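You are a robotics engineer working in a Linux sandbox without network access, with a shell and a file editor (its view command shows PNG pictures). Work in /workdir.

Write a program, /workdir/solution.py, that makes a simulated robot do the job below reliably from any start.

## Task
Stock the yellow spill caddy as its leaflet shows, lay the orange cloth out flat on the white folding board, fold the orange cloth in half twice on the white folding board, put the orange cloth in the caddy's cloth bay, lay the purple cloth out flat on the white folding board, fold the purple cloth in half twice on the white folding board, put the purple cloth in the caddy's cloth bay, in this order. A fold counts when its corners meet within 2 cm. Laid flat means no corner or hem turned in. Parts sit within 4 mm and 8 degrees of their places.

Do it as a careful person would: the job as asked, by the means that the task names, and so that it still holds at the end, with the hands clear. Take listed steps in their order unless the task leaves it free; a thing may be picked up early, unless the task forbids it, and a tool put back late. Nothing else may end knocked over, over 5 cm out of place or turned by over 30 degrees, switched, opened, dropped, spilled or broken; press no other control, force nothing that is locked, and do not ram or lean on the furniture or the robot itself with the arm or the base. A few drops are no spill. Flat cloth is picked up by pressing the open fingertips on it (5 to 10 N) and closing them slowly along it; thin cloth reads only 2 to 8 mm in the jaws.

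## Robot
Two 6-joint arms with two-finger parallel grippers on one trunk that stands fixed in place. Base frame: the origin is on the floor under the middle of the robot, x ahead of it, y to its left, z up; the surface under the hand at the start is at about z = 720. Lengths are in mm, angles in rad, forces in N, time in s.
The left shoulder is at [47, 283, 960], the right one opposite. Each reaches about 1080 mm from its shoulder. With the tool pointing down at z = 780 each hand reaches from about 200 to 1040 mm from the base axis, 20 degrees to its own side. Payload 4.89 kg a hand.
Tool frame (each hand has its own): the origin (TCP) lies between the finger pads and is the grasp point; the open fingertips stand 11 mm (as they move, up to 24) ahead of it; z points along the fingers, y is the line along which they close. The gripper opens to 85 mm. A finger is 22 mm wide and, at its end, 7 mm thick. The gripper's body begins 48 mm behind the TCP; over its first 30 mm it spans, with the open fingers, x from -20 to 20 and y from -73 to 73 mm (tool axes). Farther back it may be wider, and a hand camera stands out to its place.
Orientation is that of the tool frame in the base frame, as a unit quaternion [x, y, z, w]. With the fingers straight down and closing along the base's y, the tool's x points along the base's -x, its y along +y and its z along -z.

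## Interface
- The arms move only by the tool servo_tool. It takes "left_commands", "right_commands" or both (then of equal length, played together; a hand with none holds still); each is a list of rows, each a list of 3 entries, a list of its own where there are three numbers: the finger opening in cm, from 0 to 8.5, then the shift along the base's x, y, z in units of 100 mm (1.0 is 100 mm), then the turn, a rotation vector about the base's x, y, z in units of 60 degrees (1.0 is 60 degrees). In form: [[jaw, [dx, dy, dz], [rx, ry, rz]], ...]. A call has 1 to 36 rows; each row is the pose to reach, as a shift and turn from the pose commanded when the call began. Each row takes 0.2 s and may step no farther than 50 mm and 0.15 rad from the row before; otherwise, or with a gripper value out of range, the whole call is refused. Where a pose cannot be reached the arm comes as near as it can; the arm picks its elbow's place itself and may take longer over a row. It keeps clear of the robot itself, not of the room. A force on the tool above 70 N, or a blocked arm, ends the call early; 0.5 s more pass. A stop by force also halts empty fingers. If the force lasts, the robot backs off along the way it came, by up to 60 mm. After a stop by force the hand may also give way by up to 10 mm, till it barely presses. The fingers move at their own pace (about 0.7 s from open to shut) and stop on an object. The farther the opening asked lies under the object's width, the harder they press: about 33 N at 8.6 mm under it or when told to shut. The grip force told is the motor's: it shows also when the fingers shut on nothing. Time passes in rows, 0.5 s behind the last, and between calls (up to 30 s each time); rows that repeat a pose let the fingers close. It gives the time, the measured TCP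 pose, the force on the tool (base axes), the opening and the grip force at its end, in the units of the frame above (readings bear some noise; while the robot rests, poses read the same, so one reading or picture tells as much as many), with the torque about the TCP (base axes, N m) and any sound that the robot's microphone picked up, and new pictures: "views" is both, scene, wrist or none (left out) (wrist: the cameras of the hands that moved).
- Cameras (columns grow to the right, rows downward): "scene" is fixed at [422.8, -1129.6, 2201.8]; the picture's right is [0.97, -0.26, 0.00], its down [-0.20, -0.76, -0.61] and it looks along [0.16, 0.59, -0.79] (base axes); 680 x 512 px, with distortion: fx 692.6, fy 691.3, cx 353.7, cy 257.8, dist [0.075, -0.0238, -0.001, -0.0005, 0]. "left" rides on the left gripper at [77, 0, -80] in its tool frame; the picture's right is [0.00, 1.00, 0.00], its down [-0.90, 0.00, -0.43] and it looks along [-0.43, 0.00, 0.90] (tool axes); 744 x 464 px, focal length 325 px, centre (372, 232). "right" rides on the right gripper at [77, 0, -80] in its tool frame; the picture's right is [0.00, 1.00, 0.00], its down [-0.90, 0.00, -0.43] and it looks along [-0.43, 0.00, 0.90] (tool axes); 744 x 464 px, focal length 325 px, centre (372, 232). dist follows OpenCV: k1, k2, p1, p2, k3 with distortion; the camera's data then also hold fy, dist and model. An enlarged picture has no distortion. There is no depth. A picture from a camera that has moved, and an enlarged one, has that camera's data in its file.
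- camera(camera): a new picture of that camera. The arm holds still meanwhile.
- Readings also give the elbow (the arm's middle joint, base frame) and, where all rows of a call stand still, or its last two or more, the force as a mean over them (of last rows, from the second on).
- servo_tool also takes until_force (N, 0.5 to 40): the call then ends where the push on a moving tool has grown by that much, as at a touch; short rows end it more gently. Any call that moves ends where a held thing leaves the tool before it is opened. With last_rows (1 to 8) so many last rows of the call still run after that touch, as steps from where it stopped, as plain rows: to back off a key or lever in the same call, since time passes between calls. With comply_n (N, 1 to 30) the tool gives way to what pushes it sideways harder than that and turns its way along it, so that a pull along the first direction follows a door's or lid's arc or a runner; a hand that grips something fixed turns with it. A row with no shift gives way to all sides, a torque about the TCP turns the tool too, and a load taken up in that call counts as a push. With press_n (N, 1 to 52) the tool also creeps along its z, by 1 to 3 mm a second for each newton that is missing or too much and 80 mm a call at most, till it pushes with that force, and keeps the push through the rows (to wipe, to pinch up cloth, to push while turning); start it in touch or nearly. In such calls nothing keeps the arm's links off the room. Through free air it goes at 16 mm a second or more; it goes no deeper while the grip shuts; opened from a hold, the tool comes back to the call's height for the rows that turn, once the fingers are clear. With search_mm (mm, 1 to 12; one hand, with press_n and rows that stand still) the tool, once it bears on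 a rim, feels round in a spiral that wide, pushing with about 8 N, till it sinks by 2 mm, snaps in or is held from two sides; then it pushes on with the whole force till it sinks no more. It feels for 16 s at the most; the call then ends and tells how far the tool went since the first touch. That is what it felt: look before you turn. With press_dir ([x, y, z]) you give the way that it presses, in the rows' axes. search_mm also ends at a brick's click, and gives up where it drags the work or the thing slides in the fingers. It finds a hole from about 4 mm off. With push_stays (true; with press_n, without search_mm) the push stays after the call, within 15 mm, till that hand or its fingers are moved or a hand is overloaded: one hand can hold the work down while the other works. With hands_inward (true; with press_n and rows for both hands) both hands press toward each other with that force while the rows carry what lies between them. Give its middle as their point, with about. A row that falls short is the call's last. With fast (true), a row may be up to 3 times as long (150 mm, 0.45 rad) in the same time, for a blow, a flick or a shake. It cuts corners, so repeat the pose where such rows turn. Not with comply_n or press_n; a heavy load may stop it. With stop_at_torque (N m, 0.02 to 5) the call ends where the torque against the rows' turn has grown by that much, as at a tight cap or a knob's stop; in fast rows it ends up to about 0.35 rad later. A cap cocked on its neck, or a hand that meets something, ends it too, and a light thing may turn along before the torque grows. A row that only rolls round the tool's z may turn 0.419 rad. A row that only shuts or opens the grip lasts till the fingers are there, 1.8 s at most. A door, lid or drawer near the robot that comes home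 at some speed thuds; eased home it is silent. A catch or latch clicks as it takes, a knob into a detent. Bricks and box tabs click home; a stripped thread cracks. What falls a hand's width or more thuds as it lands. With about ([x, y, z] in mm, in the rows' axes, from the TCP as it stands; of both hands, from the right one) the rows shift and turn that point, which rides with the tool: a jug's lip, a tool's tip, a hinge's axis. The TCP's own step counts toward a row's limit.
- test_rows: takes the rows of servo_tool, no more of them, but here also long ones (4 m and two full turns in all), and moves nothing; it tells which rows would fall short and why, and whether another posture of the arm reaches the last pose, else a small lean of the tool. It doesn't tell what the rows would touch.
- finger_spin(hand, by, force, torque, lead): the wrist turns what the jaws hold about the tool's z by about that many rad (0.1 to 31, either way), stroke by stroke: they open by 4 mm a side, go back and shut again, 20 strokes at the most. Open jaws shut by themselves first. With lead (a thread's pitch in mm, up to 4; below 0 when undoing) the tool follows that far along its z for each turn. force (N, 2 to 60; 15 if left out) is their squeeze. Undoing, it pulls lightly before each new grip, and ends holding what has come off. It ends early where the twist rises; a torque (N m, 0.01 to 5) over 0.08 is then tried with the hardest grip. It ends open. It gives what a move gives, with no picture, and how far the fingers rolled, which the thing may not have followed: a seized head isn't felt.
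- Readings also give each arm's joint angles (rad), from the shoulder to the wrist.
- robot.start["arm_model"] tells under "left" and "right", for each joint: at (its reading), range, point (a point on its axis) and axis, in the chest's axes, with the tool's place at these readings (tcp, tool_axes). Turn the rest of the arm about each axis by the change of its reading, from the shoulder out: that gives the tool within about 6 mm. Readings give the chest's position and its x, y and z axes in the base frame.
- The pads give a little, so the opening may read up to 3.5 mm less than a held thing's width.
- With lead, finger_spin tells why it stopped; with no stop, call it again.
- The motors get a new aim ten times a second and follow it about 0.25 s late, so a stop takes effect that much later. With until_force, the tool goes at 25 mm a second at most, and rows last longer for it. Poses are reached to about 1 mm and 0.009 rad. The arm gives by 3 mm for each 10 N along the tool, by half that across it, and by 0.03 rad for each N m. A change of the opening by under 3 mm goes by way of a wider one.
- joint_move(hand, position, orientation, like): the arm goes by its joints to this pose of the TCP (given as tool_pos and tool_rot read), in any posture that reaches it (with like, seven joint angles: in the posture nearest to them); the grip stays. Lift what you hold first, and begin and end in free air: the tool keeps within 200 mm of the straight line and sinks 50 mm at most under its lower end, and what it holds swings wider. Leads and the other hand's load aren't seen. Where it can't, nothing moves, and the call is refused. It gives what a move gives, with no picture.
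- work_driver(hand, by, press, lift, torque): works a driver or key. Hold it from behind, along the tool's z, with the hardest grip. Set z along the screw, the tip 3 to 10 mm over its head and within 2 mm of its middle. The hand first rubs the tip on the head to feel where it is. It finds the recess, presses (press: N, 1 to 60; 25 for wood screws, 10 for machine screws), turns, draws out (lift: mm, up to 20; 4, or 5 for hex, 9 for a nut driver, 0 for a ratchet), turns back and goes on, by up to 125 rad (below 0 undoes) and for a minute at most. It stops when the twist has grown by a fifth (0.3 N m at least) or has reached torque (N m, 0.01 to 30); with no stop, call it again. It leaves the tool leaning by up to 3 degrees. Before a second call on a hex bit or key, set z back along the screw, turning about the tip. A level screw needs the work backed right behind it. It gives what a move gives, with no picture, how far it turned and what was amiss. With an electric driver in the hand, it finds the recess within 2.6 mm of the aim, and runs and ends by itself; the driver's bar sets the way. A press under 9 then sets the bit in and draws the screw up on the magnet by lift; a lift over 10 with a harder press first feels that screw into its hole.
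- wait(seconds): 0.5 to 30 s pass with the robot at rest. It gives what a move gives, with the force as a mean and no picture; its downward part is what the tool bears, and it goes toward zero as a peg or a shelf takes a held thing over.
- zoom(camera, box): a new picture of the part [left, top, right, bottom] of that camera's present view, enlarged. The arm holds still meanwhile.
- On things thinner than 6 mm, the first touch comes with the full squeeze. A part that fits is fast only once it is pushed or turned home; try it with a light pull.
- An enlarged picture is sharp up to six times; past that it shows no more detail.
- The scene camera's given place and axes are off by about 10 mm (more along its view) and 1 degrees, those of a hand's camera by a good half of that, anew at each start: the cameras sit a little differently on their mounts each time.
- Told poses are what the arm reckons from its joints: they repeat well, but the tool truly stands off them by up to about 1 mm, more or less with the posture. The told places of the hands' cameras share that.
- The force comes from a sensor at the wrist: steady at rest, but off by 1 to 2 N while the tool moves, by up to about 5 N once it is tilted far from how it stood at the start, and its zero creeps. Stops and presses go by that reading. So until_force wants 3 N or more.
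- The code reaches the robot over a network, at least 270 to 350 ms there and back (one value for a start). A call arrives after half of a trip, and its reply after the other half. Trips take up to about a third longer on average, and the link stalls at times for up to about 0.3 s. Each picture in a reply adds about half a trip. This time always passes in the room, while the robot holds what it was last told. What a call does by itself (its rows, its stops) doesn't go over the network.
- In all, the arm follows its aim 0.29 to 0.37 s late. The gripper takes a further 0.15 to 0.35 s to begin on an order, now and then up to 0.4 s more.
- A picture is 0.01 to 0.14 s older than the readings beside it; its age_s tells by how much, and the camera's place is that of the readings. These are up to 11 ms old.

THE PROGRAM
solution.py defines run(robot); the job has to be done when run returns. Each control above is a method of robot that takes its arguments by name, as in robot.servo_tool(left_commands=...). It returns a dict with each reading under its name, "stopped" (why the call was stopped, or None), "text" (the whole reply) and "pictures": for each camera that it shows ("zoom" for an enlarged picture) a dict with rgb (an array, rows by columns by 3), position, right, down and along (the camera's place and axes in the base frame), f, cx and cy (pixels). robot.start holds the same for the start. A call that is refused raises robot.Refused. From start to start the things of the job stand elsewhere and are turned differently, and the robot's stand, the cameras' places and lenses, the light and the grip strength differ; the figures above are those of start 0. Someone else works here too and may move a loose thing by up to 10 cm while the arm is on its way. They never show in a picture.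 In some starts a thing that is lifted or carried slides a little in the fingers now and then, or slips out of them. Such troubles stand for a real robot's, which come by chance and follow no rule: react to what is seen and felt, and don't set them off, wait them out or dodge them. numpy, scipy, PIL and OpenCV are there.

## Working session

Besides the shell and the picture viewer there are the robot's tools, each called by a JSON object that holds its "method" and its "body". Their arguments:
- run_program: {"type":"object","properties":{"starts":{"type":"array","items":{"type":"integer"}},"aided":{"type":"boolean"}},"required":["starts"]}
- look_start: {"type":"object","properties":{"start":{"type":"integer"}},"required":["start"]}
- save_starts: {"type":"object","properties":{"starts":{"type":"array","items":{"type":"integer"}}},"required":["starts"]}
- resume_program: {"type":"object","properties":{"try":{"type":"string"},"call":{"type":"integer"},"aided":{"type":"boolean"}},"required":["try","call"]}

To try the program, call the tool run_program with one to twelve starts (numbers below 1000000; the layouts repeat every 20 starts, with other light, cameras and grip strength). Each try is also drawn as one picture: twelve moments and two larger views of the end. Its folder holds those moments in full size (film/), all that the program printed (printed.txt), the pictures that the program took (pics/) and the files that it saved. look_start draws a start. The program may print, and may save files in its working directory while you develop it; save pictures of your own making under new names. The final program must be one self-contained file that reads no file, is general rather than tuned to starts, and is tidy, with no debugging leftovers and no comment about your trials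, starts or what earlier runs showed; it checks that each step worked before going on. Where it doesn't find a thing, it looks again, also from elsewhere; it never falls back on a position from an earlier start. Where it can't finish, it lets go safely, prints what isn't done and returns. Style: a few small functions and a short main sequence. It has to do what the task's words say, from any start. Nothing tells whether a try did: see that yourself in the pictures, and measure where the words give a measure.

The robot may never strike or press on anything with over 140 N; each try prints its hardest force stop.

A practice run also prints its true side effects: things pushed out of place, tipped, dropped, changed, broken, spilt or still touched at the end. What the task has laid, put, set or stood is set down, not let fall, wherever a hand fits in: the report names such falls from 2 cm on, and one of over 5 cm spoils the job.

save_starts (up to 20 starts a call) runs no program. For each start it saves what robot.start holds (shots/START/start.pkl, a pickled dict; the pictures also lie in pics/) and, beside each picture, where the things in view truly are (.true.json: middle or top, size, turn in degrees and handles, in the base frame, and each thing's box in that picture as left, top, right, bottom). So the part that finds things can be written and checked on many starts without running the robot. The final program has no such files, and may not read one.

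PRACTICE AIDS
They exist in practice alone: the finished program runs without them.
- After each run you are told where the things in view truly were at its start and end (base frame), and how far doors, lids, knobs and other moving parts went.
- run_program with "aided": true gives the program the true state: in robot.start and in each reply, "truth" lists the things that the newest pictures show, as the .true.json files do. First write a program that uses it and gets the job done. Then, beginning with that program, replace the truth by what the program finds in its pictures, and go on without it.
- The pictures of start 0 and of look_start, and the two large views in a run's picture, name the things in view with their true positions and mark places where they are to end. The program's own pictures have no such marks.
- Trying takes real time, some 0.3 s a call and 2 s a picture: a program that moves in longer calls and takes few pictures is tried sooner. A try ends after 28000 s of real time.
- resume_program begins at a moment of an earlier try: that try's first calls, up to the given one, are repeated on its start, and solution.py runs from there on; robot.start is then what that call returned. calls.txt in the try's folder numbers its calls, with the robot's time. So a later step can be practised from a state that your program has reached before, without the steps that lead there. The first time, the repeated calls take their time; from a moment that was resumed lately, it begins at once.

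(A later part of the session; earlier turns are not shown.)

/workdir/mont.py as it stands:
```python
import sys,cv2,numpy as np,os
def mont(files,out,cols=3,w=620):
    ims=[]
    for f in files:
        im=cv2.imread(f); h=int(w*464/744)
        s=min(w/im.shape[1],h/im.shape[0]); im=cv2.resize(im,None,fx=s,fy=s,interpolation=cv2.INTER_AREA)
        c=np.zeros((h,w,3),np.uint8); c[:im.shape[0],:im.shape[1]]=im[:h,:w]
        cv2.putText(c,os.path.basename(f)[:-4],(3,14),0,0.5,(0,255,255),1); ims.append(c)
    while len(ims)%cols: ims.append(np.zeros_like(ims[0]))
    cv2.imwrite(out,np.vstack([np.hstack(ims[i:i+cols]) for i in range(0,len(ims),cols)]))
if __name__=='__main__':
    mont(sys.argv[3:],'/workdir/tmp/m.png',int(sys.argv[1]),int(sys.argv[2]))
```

View /workdir/tmp/m.png

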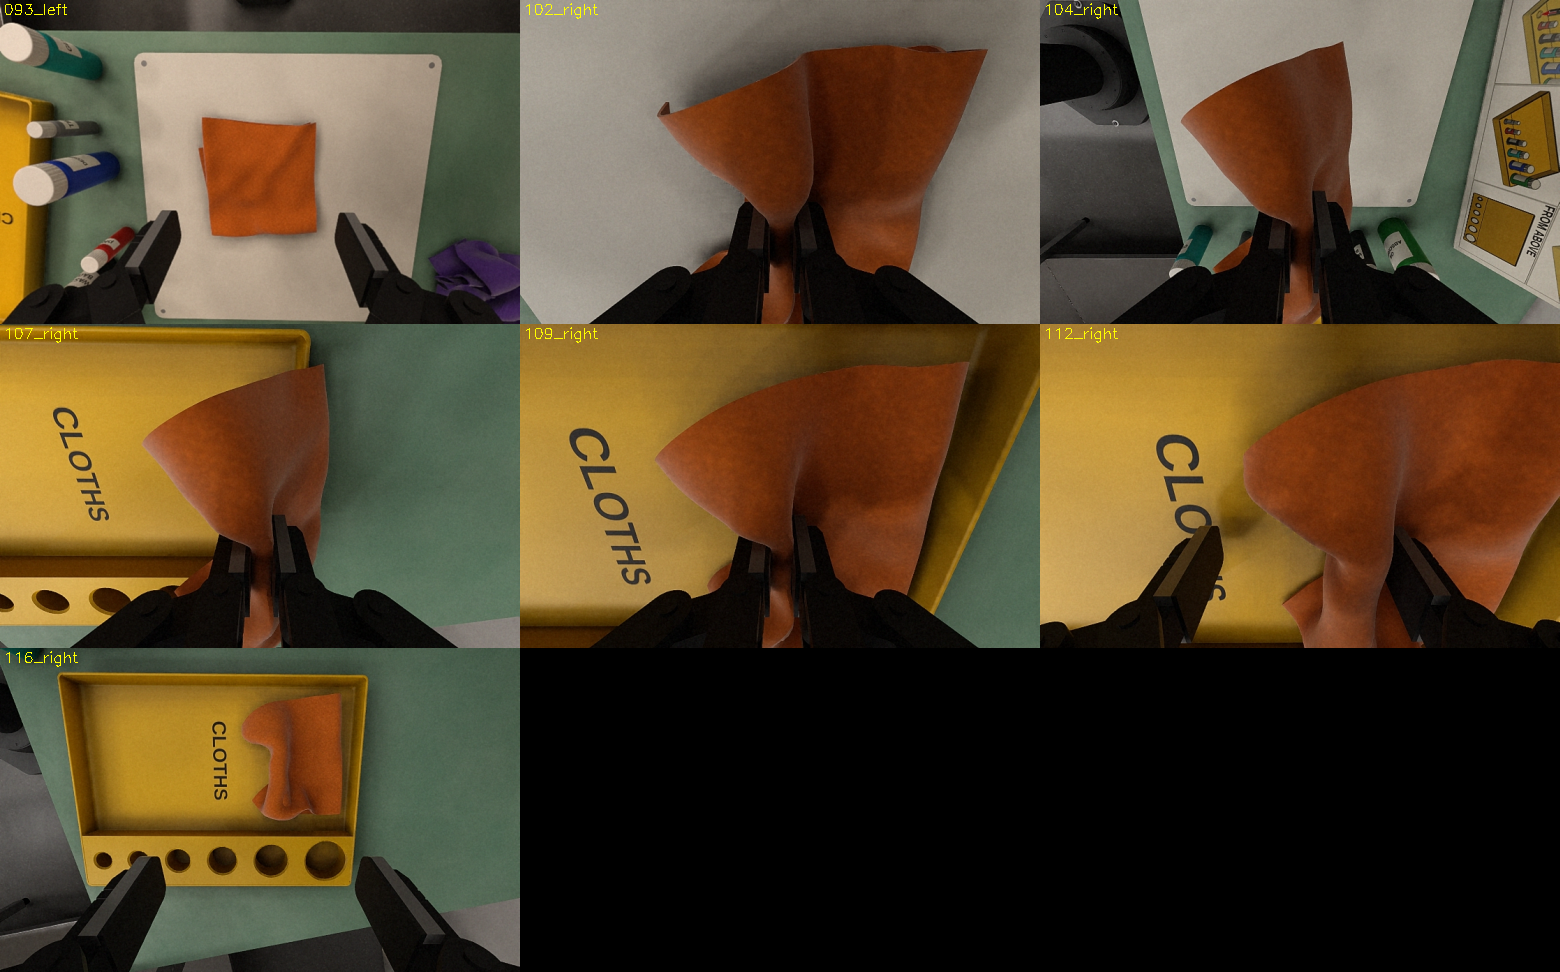

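```bash
cd /workdir; ls; cat lib1.py; cat last.sh; ls runs | tail -5
```

```text
last.sh
lib0.py
lib1.py
mont.py
pics
runs
shots
solution.py
start0
tmp
import numpy as np, cv2, time
from scipy.spatial.transform import Rotation as Rot
DOWN = Rot.from_quat([0, 1, 0, 0])
HANDS=('left','right')
def ori(yaw=0, tilt=0, tilt_dir=0):
    a = np.radians(tilt_dir)
    ax = np.array([np.sin(a), -np.cos(a), 0])
    return Rot.from_rotvec(ax*np.radians(tilt)) * Rot.from_euler('z', yaw, degrees=True) * DOWN
def tip_len(jaw): return float(np.interp(jaw,[0,10,25,40,60,72,85],[23.7,24,23.7,22.3,18.5,15.2,10.7]))
def ceil(x): return max(1,int(np.ceil(x-1e-9)))
class Arms:
    def __init__(s, robot):
        s.r = robot; s.note(robot.start)
        s.jaw = {h: min(85,robot.start[h+'_grip_width']) for h in HANDS}
        for h in HANDS:
            if robot.start[h+'_finger_force']>8: s.jaw[h]=0
    def note(s,r):
        s.last=r
        s.pos = {h: np.array(r[h+'_tool_pos']) for h in HANDS}
        s.rot = {h: Rot.from_quat(r[h+'_tool_rot']) for h in HANDS}
        if 'reach' in r['text'] or 'clear' in r['text']: print('  !',[l for l in r['text'].split('\n') if 'reach' in l or 'clear' in l])
        return r
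    def play(s, paths, **kw):
        """paths: hand -> list of (p,R,jaw)"""
        n=len(next(iter(paths.values())))
        for a in range(0,n,36):
            cmd={h+'_commands':[[j/10,((p-s.pos[h])/100).tolist(),((R*s.rot[h].inv()).as_rotvec()/np.radians(60)).tolist()] for p,R,j in P[a:a+36]] for h,P in paths.items()}
            r=s.note(s.r.servo_tool(**cmd,**kw))
            for h,P in paths.items(): s.jaw[h]=P[a:a+36][-1][2]
            if r['stopped']:
                if 'until_force' not in kw: print('  stopped',r['stopped'])
                break
        return r
    def go(s, step=45, turn=0.14, hold=0, **kw):
        """each hand: (p,R,jaw) or list of those (same count)"""
        goals = {h: kw.pop(h) for h in HANDS if h in kw}
        goals = {h: g if isinstance(g,list) else [g] for h,g in goals.items()}
        cur={h:(s.pos[h],s.rot[h],s.jaw[h]) for h in goals}; paths={h:[] for h in goals}
        for k in range(len(next(iter(goals.values())))):
            G={}; n=1
            for h in goals:
                p,R,j=goals[h][k]; p0,R0,j0=cur[h]
                G[h]=(p0 if p is None else np.array(p,float),R0 if R is None else R,j0 if j is None else j)
                n=max(n,ceil(np.linalg.norm(G[h][0]-p0)/step),ceil((G[h][1]*R0.inv()).magnitude()/turn))
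            for h in goals:
                p,R,j=G[h]; p0,R0,j0=cur[h]; w=(R*R0.inv()).as_rotvec()
                paths[h]+=[(p0+(p-p0)*i/n,Rot.from_rotvec(w*i/n)*R0,j) for i in range(1,n+1)]
            cur=G
        for h in goals: paths[h]+=[cur[h]]*hold
        return s.play(paths,**kw)
    def jaws(s, hands, to, rate=4, pre=0, post=0, **kw):
        n=max(ceil(abs(to-s.jaw[h])/rate) for h in hands)
        return s.play({h:[(s.pos[h],s.rot[h],s.jaw[h])]*pre+[(s.pos[h],s.rot[h],s.jaw[h]+(to-s.jaw[h])*min(i,n)/n) for i in range(1,n+1+post)] for h in hands},**kw)
    def show(s,tag=''):
        r=s.last
        print(tag,'t=%.1f'%r['time'],*['%s p=%s F=%s w=%.1f g=%.0f;'%(h[0],r[h+'_tool_pos'],r[h+'_force'],r[h+'_grip_width'],r[h+'_finger_force']) for h in HANDS], r['stopped'] or '')
    def cloth(s,name,cam='scene',box=None):
        r=s.r.camera(camera=cam) if box is None else s.r.zoom(camera=cam,box=box)
        for t in r.get('truth',[]):
            if t['name'].startswith(name):
                print('   ',{k:(np.array(v).astype(int).tolist() if isinstance(v,list) else v) for k,v in t.items() if k not in('box','name','corners')}); return t
def tcp(tip,R,jaw):
    return np.array(tip,float)-R.apply([0,0,tip_len(jaw)])
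BASE={'left':np.array([60,420.]),'right':np.array([60,-420.])}
def ang(v): return np.degrees(np.arctan2(v[1],v[0]))
def unit(v): v=np.array(v,float); return v/np.linalg.norm(v)
def dirv(a): return np.array([np.cos(np.radians(a)),np.sin(np.radians(a))])
def wrap(a,m=360): return (a+m/2)%m-m/2
def pinch(A, spots, jaw=34, force=7, z=724, rate=4, views=None):
    """spots: hand -> (xy, R)"""
    A.go(**{h:[(tcp([*g,800],R,jaw),R,jaw),(tcp([*g,z+3],R,jaw),R,jaw)] for h,(g,R) in spots.items()},step=35)
    A.jaws(list(spots),0,rate=rate,pre=6,post=3,press_n=force,**({'views':views} if views else {})); A.show('pinch')
def overview(A,name,h='left',p=(770,60,1000),other=None):
    A.go(**{h:(p,ori(0,-15),85)},**(other or {}))
    return A.cloth(name,h)
BOX=[230,90,480,310]
def low_tcp(tip,R,jaw):
    """TCP that puts the middle of the fingertips over tip[:2] and their lowest edge at tip[2]"""
    p=tcp(tip,R,jaw); M=R.as_matrix()
    return p+[0,0,abs(M[2,0])*9+abs(M[2,1])*(jaw/2+5)]
def pinch2(A, spots, jaw=24, force=7, z=724, n=3, views=None):
    A.go(**{h:[(low_tcp([*g,780],R,jaw),R,jaw),(low_tcp([*g,z+1],R,jaw),R,jaw)] for h,(g,R) in spots.items()},step=35)
    A.jaws(list(spots),jaw,pre=2,press_n=force,**({'views':views} if views else {})); A.show('press')
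    A.jaws(list(spots),0,rate=jaw/n+.01,post=1,press_n=force,**({'views':views} if views else {})); A.show('pinch')
def pinch3(A, spots, jaw=26, force=7, z=724, n=4, views=None):
    V={'views':views} if views else {}
    A.go(**{h:[(low_tcp([*g,780],R,jaw),R,jaw),(low_tcp([*g,z+1],R,jaw),R,jaw)] for h,(g,R) in spots.items()},step=35)
    A.jaws(list(spots),jaw,pre=2,press_n=force,**V); A.show('press')
    A.play({h:[(A.pos[h]+[0,0,0.05*(i%2)],A.rot[h],jaw*(1-min(i,n)/n)) for i in range(1,n+4)] for h in spots},**V); A.show('pinch')
def edge_grasp(A, spots, jaw=32, force=7, z=724, n=4, film=None):
    """spots: hand -> (xy of inner finger's face, outward dir, R)"""
    A.go(**{h:[(low_tcp([*(g+o*jaw/2),780],R,jaw),R,jaw),(low_tcp([*(g+o*jaw/2),z+1],R,jaw),R,jaw)] for h,(g,o,R) in spots.items()},step=35)
    A.jaws(list(spots),jaw,pre=2,press_n=force); A.show('press')
    if film:
        for i in range(1,n+1):
            A.play({h:[(A.pos[h]+[*(-o*jaw/2/n),0],A.rot[h],jaw*(1-i/n))]*2 for h,(g,o,R) in spots.items()}); A.show('pinch')
            A.r.zoom(camera=film,box=[272,240,472,400])
    else:
        A.play({h:[(A.pos[h]+[*(-o*jaw/2*min(i,n)/n),0],A.rot[h],jaw*(1-min(i,n)/n)) for i in range(1,n+3)] for h,(g,o,R) in spots.items()}); A.show('pinch')
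def pinch4(A, spots, jaw=40, force=7, z=724, n=3, views=None):
    V={'views':views} if views else {}
    A.go(**{h:[(low_tcp([*g,780],R,jaw),R,jaw),(low_tcp([*g,z+1],R,jaw),R,jaw)] for h,(g,R) in spots.items()},step=35)
    A.jaws(list(spots),jaw,pre=2,press_n=force); A.show('press')
    dz=tip_len(0)-tip_len(jaw)
    A.play({h:[(A.pos[h]+[0,0,tip_len(jaw*(1-i/n))-tip_len(jaw)],A.rot[h],jaw*(1-i/n)) for i in range(1,n+1)]+[(A.pos[h]+[0,0,dz],A.rot[h],0)]*2 for h in spots},**V); A.show('pinch')
    A.go(**{h:(A.pos[h]+[0,0,15],None,None) for h in spots}); A.show('up')
def pinch5(A, spots, jaw=40, force=7, z=724, n=3, views=None, again=True):
    V={'views':views} if views else {}
    A.go(**{h:[(low_tcp([*g,780],R,jaw),R,jaw),(low_tcp([*g,z+1],R,jaw),R,jaw)] for h,(g,R) in spots.items()},step=35)
    A.jaws(list(spots),jaw,pre=2,press_n=force); A.show('press')
    dz=tip_len(0)-tip_len(jaw)
    A.play({h:[(A.pos[h]+[0,0,tip_len(jaw*(1-i/n))-tip_len(jaw)],A.rot[h],jaw*(1-i/n)) for i in range(1,n+1)] for h in spots},**V); A.show('pinch')
    weak=[h for h in spots if A.last[h+'_finger_force']<25]
    if again and weak:
        A.play({h:[(A.pos[h],A.rot[h],A.last[h+'_grip_width']+2),(A.pos[h],A.rot[h],0)] for h in weak}); A.show('again')
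    A.go(**{h:(A.pos[h]+[0,0,15],None,None) for h in spots}); A.show('up')
def spread(t):
    c=np.array(t['own_corners']); D=np.linalg.norm(c[:,None]-c[None],axis=2); print('    pair dists',np.round(D[np.triu_indices(4,1)]))
def stretch(h,p,R):
    z=R.apply([0,0,1]); W=np.array(p)-242*z; v=W[:2]-BASE[h]; s=1 if h=='right' else -1
    a=np.arctan2(v[1],v[0])-s*np.arcsin(134/np.linalg.norm(v))
    r=np.array([np.cos(a),np.sin(a),0]); n=np.array([-r[1],r[0],0])
    a2=unit(np.cross(z,n)); a2*=np.sign(a2@r)
    w=W-100*a2
    return np.hypot((w[:2]-BASE[h])@r[:2],w[2]-960)
def lean(h,tips,yaw,direction,least=0):
    for t in range(least,50,2):
        R=ori(yaw,t,direction)
        if all(stretch(h,tcp(p,R,0),R)<805 for p in tips): return R,t
    raise Exception('no reach')
def pinch6(A, spots, jaw=30, force=7, z=724, n=3, views=None, drift=0):
    V={'views':views} if views else {}
    A.go(**{h:[(low_tcp([*g,780],R,jaw),R,jaw),(low_tcp([*g,z+1],R,jaw),R,jaw)] for h,(g,R) in spots.items()},step=35)
    A.jaws(list(spots),jaw,pre=2,press_n=force,**V); A.show('press')
    mid=np.mean([g for g,R in spots.values()],axis=0)
    D={h:unit(mid-g)*drift if drift else np.zeros(2) for h,(g,R) in spots.items()}
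    A.play({h:[(A.pos[h]+[*(D[h]*min(1,i/n)),tip_len(jaw*max(0,1-i/n))-tip_len(jaw)],A.rot[h],jaw*max(0,1-i/n)) for i in range(1,n+2)] for h in spots},**V); A.show('pinch')
    weak=[h for h in spots if A.last[h+'_finger_force']<25]
    if weak:
        A.play({h:[(A.pos[h],A.rot[h],A.last[h+'_grip_width']+2),(A.pos[h],A.rot[h],0)] for h in weak}); A.show('again')
    A.go(**{h:(A.pos[h]+[0,0,15],None,None) for h in spots}); A.show('up')
    assert all(A.last[h+'_grip_width']>0.5 for h in spots)
def taut(A,limit=0.9,most=12):
    for i in range(most):
        e=unit(A.pos['left']-A.pos['right'])
        f=(np.array(A.last['right_force'])-A.last['left_force'])@e/2
        print('   sep %.1f tension %.1f'%(np.linalg.norm(A.pos['left']-A.pos['right']),f))
        if f>limit: break
        A.go(left=(A.pos['left']+e*2.5,None,None),right=(A.pos['right']-e*2.5,None,None),hold=2)
    return np.linalg.norm(A.pos['left']-A.pos['right'])/2
def tq(A,h,tag):
    r=A.last; R=A.rot[h]; F=R.inv().apply(r[h+'_force']); T=R.inv().apply(r[h+'_torque'])
    print('   ',tag,'t=%.1f z=%.1f'%(r['time'],A.pos[h][2]),'Ft',F.round(1),'Tt',(T*1000).round(0),'w=%.1f g=%.0f'%(r[h+'_grip_width'],r[h+'_finger_force']),'tilt',np.degrees(R.apply([0,1,0])[2]).round(2))
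def pinch7(A, spots, jaw=36, force=7, z=724, n=5, views=None, drift=0, check=True):
    V={'views':views} if views else {}
    A.go(**{h:[(low_tcp([*g,780],R,jaw),R,jaw),(low_tcp([*g,z+3],R,jaw),R,jaw)] for h,(g,R) in spots.items()},step=35)
    A.jaws(list(spots),jaw,pre=3,press_n=force,**V); A.show('press')
    mid=np.mean([g for g,R in spots.values()],axis=0)
    D={h:unit(mid-g)*drift if drift else np.zeros(2) for h,(g,R) in spots.items()}
    A.play({h:[(A.pos[h]+[*(D[h]*min(1,i/n)),0],A.rot[h],jaw*max(0,1-i/n)) for i in range(1,n+2)] for h in spots},press_n=force,**V); A.show('pinch')
    A.go(**{h:(A.pos[h]+[0,0,15],None,None) for h in spots},hold=1); A.show('up')
    if check: assert all(A.last[h+'_grip_width']>0.5 for h in spots)
def test(A,**goals):
    """goals: hand -> list of (p,R)"""
    cmd={h+'_commands':[[4,((np.array(p)-A.pos[h])/100).tolist(),((R*A.rot[h].inv()).as_rotvec()/np.radians(60)).tolist()] for p,R in G] for h,G in goals.items()}
    return A.r.test_rows(**cmd)['text'].replace('\n',' ')[:200]
def corners(A,name='orange',cam='left',box=None):
    r=A.r.camera(camera=cam) if box is None else A.r.zoom(camera=cam,box=box)
    for t in r.get('truth',[]):
        if t['name'].startswith(name):
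            c=np.array(t['own_corners']); print('    corners',c.astype(int).tolist(),'open',t['lies_open'],'top',t['top_z']); return c
def grab(A, spots, jaw, force=7, z=726, n=5):
    """spots: hand -> (xy, R, drift xy)"""
    A.go(**{h:[(low_tcp([*g,780],R,jaw),R,jaw),(low_tcp([*g,z+3],R,jaw),R,jaw)] for h,(g,R,d) in spots.items()},step=35)
    A.jaws(list(spots),jaw,pre=3,press_n=force); A.show('press')
    A.play({h:[(A.pos[h]+[*(np.array(d)*min(1,i/n)),0],A.rot[h],jaw*max(0,1-i/n)+0.0) for i in range(1,n+2)] for h,(g,R,d) in spots.items()},press_n=force); A.show('pinch')
ZB=[272,200,472,360]
def fold(A, g, R, d, s0, s1, jaw=40, force=7, z=724, H=150, name='orange', views=None):
    V={'views':views} if views else {}
    grab(A,{h:(g[h],R[h],[0,0]) for h in g},jaw=jaw,force=force,z=z)
    corners(A,name,box=ZB)
    P={h:A.pos[h]-[0,0,2] for h in g}; d=np.array([*d,0.])
    def both(pts,**kw): return A.go(**{h:[(P[h]+d*s+[0,0,z],None,None) for s,z in pts] for h in g},**kw)
    both([(0,H),(s0,H)],step=28,hold=3,**V); A.show('hang'); corners(A,name,box=ZB)
    both([(s0+25,H-25),(s0+125,45),(s1-30,14),(s1,7)],step=20,**V); A.show('laid'); corners(A,name,box=ZB)
    A.go(**{h:[(None,None,30)]*3+[(A.pos[h]+d*25+[0,0,8],None,None),(A.pos[h]+d*35+[0,0,70],None,None)] for h in g},step=20)
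def grab(A, spots, jaw, force=7, z=726, n=7):
    """spots: hand -> (xy, R, drift xy)"""
    A.go(**{h:[(low_tcp([*g,780],R,jaw),R,jaw),(low_tcp([*g,z+3],R,jaw),R,jaw)] for h,(g,R,d) in spots.items()},step=35)
    A.jaws(list(spots),jaw,pre=3,press_n=force); A.show('press')
    A.play({h:[(A.pos[h]+[*(np.array(d)*min(1,i/n)),0]+R.apply([0.15*(i%2),0,0]),A.rot[h],jaw*max(0,1-i/n)+0.0) for i in range(1,n+4)] for h,(g,R,d) in spots.items()},press_n=force); A.show('pinch')
    A.go(**{h:(A.pos[h]+[0,0,5],None,0) for h in spots},hold=2); A.show('unload')
    weak=[h for h in spots if A.last[h+'_finger_force']<22]
    if weak:
        A.play({h:[(A.pos[h],A.rot[h],A.last[h+'_grip_width']+3.2),(A.pos[h],A.rot[h],0)] for h in weak}); A.show('again')
    assert all(A.last[h+'_grip_width']>0.5 for h in spots)
def fold(A, g, R, d, s0, s1, jaw=40, force=7, z=724, H=150, name='orange', views=None):
    V={'views':views} if views else {}
    grab(A,{h:(g[h],R[h],[0,0]) for h in g},jaw=jaw,force=force,z=z)
    corners(A,name,box=ZB)
    P={h:A.pos[h]-[0,0,4] for h in g}; d=np.array([*d,0.])
    def both(pts,**kw):
        r=A.go(**{h:[(P[h]+d*s+[0,0,z],None,None) for s,z in pts] for h in g},**kw); assert not r['stopped']
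    both([(0,20),(0,H),(s0,H)],step=28,hold=3,**V); A.show('hang'); corners(A,name,box=ZB)
    both([(s0+25,H-25),(s0+125,45),(s1-30,14),(s1,7)],step=20,**V); A.show('laid'); corners(A,name,box=ZB)
    A.go(**{h:[(None,None,30)]*3+[(A.pos[h]+d*25+[0,0,8],None,None),(A.pos[h]+d*35+[0,0,70],None,None)] for h in g},step=20)
SG={'left':1,'right':-1}
def rz(a): return Rot.from_euler('z',a,degrees=True)
def unpinch(A,hands,jaw=42,out=None,force=3,views=None):
    V={'views':views} if views else {}
    A.jaws(hands,0,pre=2,press_n=force); A.show('press')
    out=out or {h:np.zeros(2) for h in hands}
    A.play({h:[(A.pos[h]+[*(out[h]*min(1,i/6)),0]+A.rot[h].apply([0.15*(i%2),0,0]),A.rot[h],jaw*min(1,i/6)) for i in range(1,9)] for h in hands},press_n=force,**V); A.show('spread')
    A.go(**{h:(A.pos[h]+[0,0,60],None,None) for h in hands},step=25)
def foldB(A,C,head,edge_mid,lean=0,k=21,jaw=38,force=8,z=724,lying=None,name='orange',views=None):
    """C: hand->corner xy; head: heading for the lay; edge_mid: where the lying edge should land"""
    V={'views':views} if views else {}
    e=unit(C['left']-C['right']); n=np.array([e[1],-e[0]]); a0=ang(n)
    g={h:C[h]+k*n-SG[h]*k*e for h in HANDS}
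    R={h:ori(a0-SG[h]*45,lean,a0-SG[h]*45) for h in HANDS}
    A.go(**{h:([*(g[h]+SG[h]*30*e),860],R[h],jaw) for h in HANDS})
    grab(A,{h:(g[h],R[h],-SG[h]*e*jaw*0.35) for h in HANDS},jaw=jaw,force=force,z=z)
    corners(A,name,box=ZB)
    z0={h:A.pos[h][2]-2 for h in HANDS}
    A.go(**{h:(A.pos[h]+[0,0,25],None,None) for h in HANDS},hold=1)
    tips={h:A.pos[h]+A.rot[h].apply([0,0,24]) for h in HANDS}
    w=np.linalg.norm((tips['left']-tips['right'])[:2])/2+3
    m0=(tips['left']+tips['right'])[:2]/2
    def pose(h,m,a,zz):
        Rn=rz(a-a0)*R[h]; p=tcp([*(m+SG[h]*w*dirv(a+90)),0],Rn,0); p[2]=z0[h]+zz
        return (p,Rn,None)
    def both(pts,**kw):
        r=A.go(**{h:[pose(h,*p) for p in pts] for h in HANDS},**kw); assert not r['stopped'] and 'out of reach' not in r['text']
    N=dirv(head); M=np.array(edge_mid,float)
    both([(m0+30*n,a0,100),(m0+90*n,a0,290),(M-64*N,head,290)],step=30,hold=3); A.show('hang'); corners(A,name,box=ZB)
    both([(M+s*N,head,zz) for s,zz in [(-44,255),(36,185),(116,130),(96,100),(46,65)]],step=18,**V); A.show('half')
    c=corners(A,name,box=ZB)
    lo=c[np.argsort(c[:,2])[:2],:2]
    if lying=='left': a=head; mid=lo.mean(0)-dirv(a+90)*(w+k+7)
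    else:
        lo=lo[np.argsort(-lo@dirv(head+90))]; mid=lo.mean(0); a=ang(lo[0]-lo[1])-90
    T=mid+dirv(a)*(k-2)
    both([(T+dirv(a)*8,a,20),(T,a,4)],step=15,**V); A.show('laid'); corners(A,name,box=ZB)
    unpinch(A,HANDS,jaw=jaw+4,out={h:SG[h]*dirv(a+90)*8 for h in HANDS},views=views)
    return mid,a
def fold2(A,ga,gb,head,M,lean=15,jaw=56,force=10,z=727,H=160,name='orange',views=None,s0=-105,s1=110):
    """ga: left spot, gb: right spot; head: lay direction; M: board point"""
    V={'views':views} if views else {}
    g={'left':ga,'right':gb}; e=unit(ga-gb); a0=ang(e)-90
    R={h:ori(a0-SG[h]*90,lean,a0-SG[h]*90) for h in HANDS}
    A.go(**{h:([*(g[h]+SG[h]*40*e),860],R[h],jaw) for h in HANDS})
    grab(A,{h:(g[h],R[h],[0,0]) for h in g},jaw=jaw,force=force,z=z)
    corners(A,name,box=ZB); corners(A,name,'right',box=ZB)
    z0={h:A.pos[h][2]-2 for h in HANDS}
    tips={h:A.pos[h]+A.rot[h].apply([0,0,24]) for h in HANDS}
    w=np.linalg.norm((tips['left']-tips['right'])[:2])/2; m0=(tips['left']+tips['right'])[:2]/2
    def pose(h,m,a,zz):
        Rn=rz(a-a0)*R[h]; p=tcp([*(m+SG[h]*w*dirv(a+90)),0],Rn,0); p[2]=z0[h]+zz
        return (p,Rn,None)
    def both(pts,**kw):
        r=A.go(**{h:[pose(h,*p) for p in pts] for h in HANDS},**kw); assert not r['stopped'] and 'out of reach' not in r['text']
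    N=dirv(head); M=np.array(M,float); hd=a0+wrap(head-a0,180)
    both([(m0,a0,20),(m0,a0,H),(M+s0*N,hd,H)],step=28,hold=3,**V); A.show('hang'); corners(A,name,box=ZB)
    both([(M+s*N,hd,zz) for s,zz in [(s0+25,H-25),(s0+125,45),(s1-30,14),(s1,7)]],step=20,**V); A.show('laid'); corners(A,name,box=ZB)
    d=np.array([*N,0])
    A.go(**{h:[(None,None,30)]*3+[(A.pos[h]+d*25+[0,0,8],None,None),(A.pos[h]+d*35+[0,0,70],None,None)] for h in g},step=20)
#!/bin/bash
# usage: last.sh [cols] [width]
d=$(ls -d /workdir/runs/* | tail -1); echo $d; cat $d/printed.txt | cut -c1-330
python3 /workdir/mont.py ${1:-3} ${2:-520} $(ls $d/pics/*.png | grep -v 000_)
030_start0
031_start0
032_start0
033_start0
034_start0
```

View /workdir/start0/pics/000_scene.png

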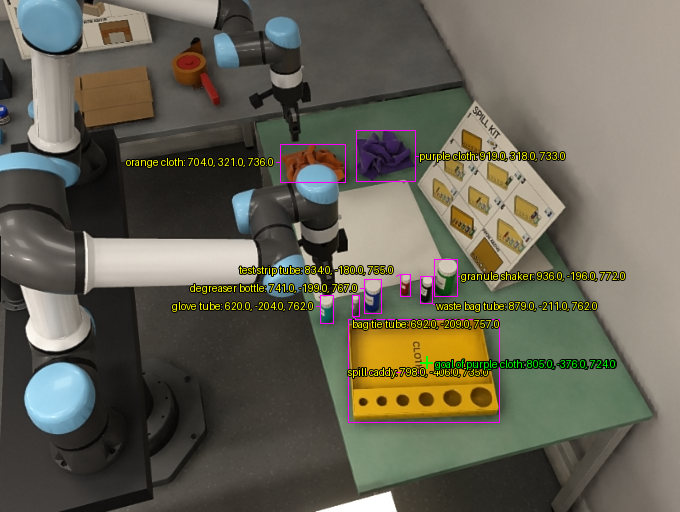

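```bash
cd /workdir; cat shots/0/pics/000_scene.true.json | python3 -c "
import json,sys
d=json.load(sys.stdin)
for t in (d if isinstance(d,list) else d.get('things',d)): print(t)
"; cat shots/0/pics/000_right.json; echo; python3 - <<'E'
import pickle
for n in range(20):
    s=pickle.load(open(f'shots/{n}/start.pkl','rb'))
    print(n,s['left_tool_pos'],s['left_tool_rot'],s['right_tool_pos'],s['right_tool_rot'],s['chest position'], s['pictures']['right']['f'])
print(s.keys()); print({k:v for k,v in s['pictures']['scene'].items() if k!='rgb'}); print({k:v for k,v in s['pictures']['left'].items() if k!='rgb'})
E
ls runs/001* runs/002* runs/003*/pics
```

```text
{'name': 'spill caddy', 'centre': [798.0, -406.0, 735.0], 'size': [244.0, 330.0, 30.0], 'yaw': -102.0, 'tilt': 0, 'foot_top_z': [720.0, 750.0], 'box': [348, 319, 499, 422]}
{'name': 'granule shaker', 'centre': [936.0, -196.0, 772.0], 'size': [47.0, 47.0, 105.0], 'yaw': -97.0, 'tilt': 0, 'foot_top_z': [720.0, 825.0], 'box': [434, 259, 457, 296]}
{'name': 'degreaser bottle', 'centre': [741.0, -199.0, 767.0], 'size': [38.0, 38.0, 95.0], 'yaw': -84.0, 'tilt': 0, 'foot_top_z': [720.0, 815.0], 'box': [364, 279, 381, 313]}
{'name': 'glove tube', 'centre': [620.0, -204.0, 762.0], 'size': [32.0, 32.0, 85.0], 'yaw': -105.0, 'tilt': 0, 'foot_top_z': [720.0, 805.0], 'box': [320, 295, 333, 323]}
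{'name': 'waste bag tube', 'centre': [879.0, -211.0, 762.0], 'size': [26.0, 26.0, 85.0], 'yaw': -90.0, 'tilt': 0, 'foot_top_z': [720.0, 805.0], 'box': [420, 276, 432, 303]}
{'name': 'test strip tube', 'centre': [834.0, -180.0, 755.0], 'size': [21.0, 21.0, 70.0], 'yaw': -93.0, 'tilt': 0, 'foot_top_z': [720.0, 790.0], 'box': [400, 274, 410, 296]}
{'name': 'bag tie tube', 'centre': [692.0, -209.0, 757.0], 'size': [17.0, 17.0, 75.0], 'yaw': -108.0, 'tilt': 0, 'foot_top_z': [720.0, 795.0], 'box': [352, 295, 359, 316]}
{'name': 'orange cloth', 'centre': [704.0, 321.0, 736.0], 'corners': [[648.0, 230.0, 724.0], [787.0, 245.0, 747.0], [769.0, 388.0, 724.0], [621.0, 398.0, 721.0]], 'top_z': 778.0, 'own_corners': [[745.0, 402.0, 721.0], [621.0, 398.0, 721.0], [648.0, 230.0, 724.0], [787.0, 245.0, 747.0]], 'lies_open': 0.34, 'box': [280, 144, 345, 182]}
{'name': 'white folding board', 'top': [785.0, 30.0, 723.0], 'size': [360.0, 360.0], 'yaw': -90.0}
{'name': "caddy's cloth bay", 'top': [805.0, -376.0, 724.0], 'size': [172.0, 320.0], 'yaw': -102.0}
{'name': 'purple cloth', 'centre': [919.0, 318.0, 733.0], 'corners': [[864.0, 229.0, 721.0], [1009.0, 255.0, 721.0], [970.0, 419.0, 726.0], [866.0, 414.0, 721.0]], 'top_z': 766.0, 'own_corners': [[958.0, 425.0, 732.0], [866.0, 414.0, 721.0], [864.0, 229.0, 721.0], [1009.0, 255.0, 721.0]], 'lies_open': 0.34, 'box': [356, 130, 415, 181]}
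{"position": [520.0, -275.5, 1090.6], "right": [0.0024, 1.0, 0.0002], "down": [0.9027, -0.0023, 0.4302], "along": [0.4302, -0.0009, -0.9027], "f": 324.6, "cx": 372.0, "cy": 232.0, "age_s": 0.052}
0 [636.8, 229.6, 983.2] [0.001, 1.0, 0.0, -0.001] [597.3, -275.6, 1010.0] [0.001, 1.0, 0.0, 0.0] [0.0, 0.1, 960.0] 324.6
1 [516.0, 218.5, 1045.8] [0.001, 1.0, 0.0, 0.0] [705.0, -277.2, 1012.3] [0.0, 1.0, 0.0, 0.0] [0.1, 0.0, 960.1] 324.6
2 [708.0, 358.4, 1004.2] [0.0, 1.0, 0.0, 0.0] [643.7, -269.1, 978.8] [0.0, 1.0, 0.0, 0.0] [-0.1, 0.0, 960.1] 324.6
3 [615.0, 242.5, 1025.8] [0.0, 1.0, 0.0, 0.0] [389.2, -612.0, 1011.1] [0.0, 1.0, 0.0, 0.0] [0.0, -0.2, 960.2] 324.6
4 [718.9, 347.9, 1008.4] [0.0, 1.0, 0.0, 0.0] [527.4, -190.2, 985.4] [0.0, 1.0, 0.001, 0.0] [-0.1, 0.0, 959.9] 324.6
5 [631.0, 243.8, 963.7] [0.001, 1.0, 0.0, 0.0] [690.0, -296.2, 1058.8] [0.0, 1.0, 0.0, 0.0] [-0.1, -0.1, 960.1] 324.6
6 [689.9, 385.7, 1007.2] [0.001, 1.0, 0.0, 0.0] [398.5, -608.1, 1026.3] [0.001, 1.0, 0.0, 0.0] [0.1, 0.2, 960.2] 324.6
7 [598.0, 319.5, 980.3] [0.001, 1.0, 0.0, 0.0] [702.0, -312.8, 964.1] [0.001, 1.0, 0.0, 0.0] [0.3, -0.1, 959.9] 324.6
8 [654.4, 308.4, 978.8] [0.0, 1.0, 0.0, 0.0] [400.9, -607.1, 964.8] [0.0, 1.0, 0.0, -0.001] [-0.1, -0.0, 959.9] 324.6
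9 [565.8, 251.3, 1057.8] [0.0, 1.0, 0.0, 0.0] [390.5, -612.2, 966.8] [0.001, 1.0, 0.0, -0.001] [0.0, 0.1, 960.1] 324.6
10 [490.0, 273.1, 1056.8] [-0.001, 1.0, 0.0, 0.0] [704.9, -287.8, 967.9] [0.001, 1.0, 0.0, 0.0] [0.1, -0.2, 960.0] 324.6
11 [647.1, 246.7, 1009.7] [0.001, 1.0, 0.0, -0.001] [606.3, -203.8, 1046.7] [0.0, 1.0, 0.0, 0.0] [-0.1, -0.1, 960.2] 324.6
12 [515.6, 218.8, 1038.1] [0.001, 1.0, 0.0, -0.001] [688.9, -344.6, 1039.1] [0.001, 1.0, 0.0, 0.0] [-0.0, 0.2, 960.0] 324.6
13 [681.5, 354.1, 990.5] [0.0, 1.0, 0.0, 0.0] [669.5, -267.7, 1071.3] [0.001, 1.0, 0.0, 0.001] [-0.0, -0.1, 959.8] 324.6
14 [623.2, 282.1, 966.2] [0.001, 1.0, 0.0, -0.001] [717.0, -310.0, 1015.9] [0.001, 1.0, 0.0, 0.0] [-0.0, 0.2, 960.0] 324.6
15 [617.7, 230.2, 1018.1] [0.002, 1.0, 0.0, 0.0] [653.0, -300.5, 1003.3] [0.001, 1.0, 0.0, 0.0] [0.0, 0.2, 960.0] 324.6
16 [601.0, 321.8, 984.1] [0.0, 1.0, 0.0, 0.0] [679.0, -240.6, 978.4] [0.0, 1.0, 0.0, 0.0] [0.3, 0.0, 960.0] 324.6
17 [660.8, 299.5, 1064.6] [0.001, 1.0, 0.0, 0.0] [499.8, -253.0, 1051.3] [0.001, 1.0, 0.001, -0.001] [0.1, -0.1, 960.2] 324.6
18 [611.3, 328.9, 1040.1] [0.001, 1.0, 0.0, 0.0] [588.6, -264.7, 1036.6] [0.001, 1.0, 0.0, 0.0] [0.2, -0.1, 959.9] 324.6
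19 [686.3, 246.2, 1043.3] [0.001, 1.0, 0.0, 0.0] [386.5, -611.6, 1043.0] [0.0, 1.0, 0.0, 0.0] [-0.1, 0.1, 960.1] 324.6
dict_keys(['stopped', 'text', 'time', 'left_tool_pos', 'left_tool_rot', 'left_force', 'left_torque', 'left_grip_width', 'left_finger_force', 'left_joint angles', 'left_elbow', 'right_tool_pos', 'right_tool_rot', 'right_force', 'right_torque', 'right_grip_width', 'right_finger_force', 'right_joint angles', 'right_elbow', 'chest position', 'chest axes', 'pictures', 'arm_model'])
{'position': array([ 581.9, -841.6, 1642.5]), 'right': array([ 0.9931, -0.1171,  0.    ]), 'down': array([-0.0879, -0.7457, -0.6605]), 'along': array([ 0.0773,  0.6559, -0.7509]), 'f': 483.7, 'cx': 353.7, 'cy': 257.8, 'fy': 482.8, 'dist': array([ 0.075 , -0.0238, -0.001 , -0.0005,  0.    ]), 'model': 'radial', 'age_s': 0.045}
{'position': array([ 608.9,  246.4, 1124.2]), 'right': array([ 4.e-04,  1.e+00, -5.e-04]), 'down': array([ 9.023e-01, -2.000e-04,  4.311e-01]), 'along': array([ 4.311e-01, -6.000e-04, -9.023e-01]), 'f': 324.6, 'cx': 372.0, 'cy': 232.0, 'age_s': 0.023}
runs/002_start1:
pics

runs/003_start0/pics:
000_left.json
000_left.png
000_right.json
000_right.png
000_scene.json
000_scene.png
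001_left.json
001_left.png
001_right.json
001_right.png
002_left.json
002_left.png
002_right.json
002_right.png
002_scene.json
002_scene.png
003_zoom.json
003_zoom.png
004_zoom.json
004_zoom.png
005_zoom.json
005_zoom.png
006_left.json
006_left.pngls: cannot access 'runs/001*': No such file or directory
```

```bash
cd /workdir; ls runs/003_start0/pics/*.png; cat runs/003_start0/calls.txt | cut -c1-200; cat mont.py; python3 mont.py 3 600 $(ls runs/003_start0/pics/*.png | grep -v 000_ | head -12)
```

```text
runs/003_start0/pics/000_left.png
runs/003_start0/pics/000_right.png
runs/003_start0/pics/000_scene.png
runs/003_start0/pics/001_left.png
runs/003_start0/pics/001_right.png
runs/003_start0/pics/002_left.png
runs/003_start0/pics/002_right.png
runs/003_start0/pics/002_scene.png
runs/003_start0/pics/003_zoom.png
runs/003_start0/pics/004_zoom.png
runs/003_start0/pics/005_zoom.png
runs/003_start0/pics/006_left.png
1 2.0 s servo_tool
2 5.0 s servo_tool
3 5.9 s zoom
4 6.4 s zoom
5 6.9 s zoom
6 9.1 s servo_tool
import sys,cv2,numpy as np,os
def mont(files,out,cols=3,w=620):
    ims=[]
    for f in files:
        im=cv2.imread(f); h=int(w*464/744)
        s=min(w/im.shape[1],h/im.shape[0]); im=cv2.resize(im,None,fx=s,fy=s,interpolation=cv2.INTER_AREA)
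        c=np.zeros((h,w,3),np.uint8); c[:im.shape[0],:im.shape[1]]=im[:h,:w]
        cv2.putText(c,os.path.basename(f)[:-4],(3,14),0,0.5,(0,255,255),1); ims.append(c)
    while len(ims)%cols: ims.append(np.zeros_like(ims[0]))
    cv2.imwrite(out,np.vstack([np.hstack(ims[i:i+cols]) for i in range(0,len(ims),cols)]))
if __name__=='__main__':
    mont(sys.argv[3:],'/workdir/tmp/m.png',int(sys.argv[1]),int(sys.argv[2]))
```

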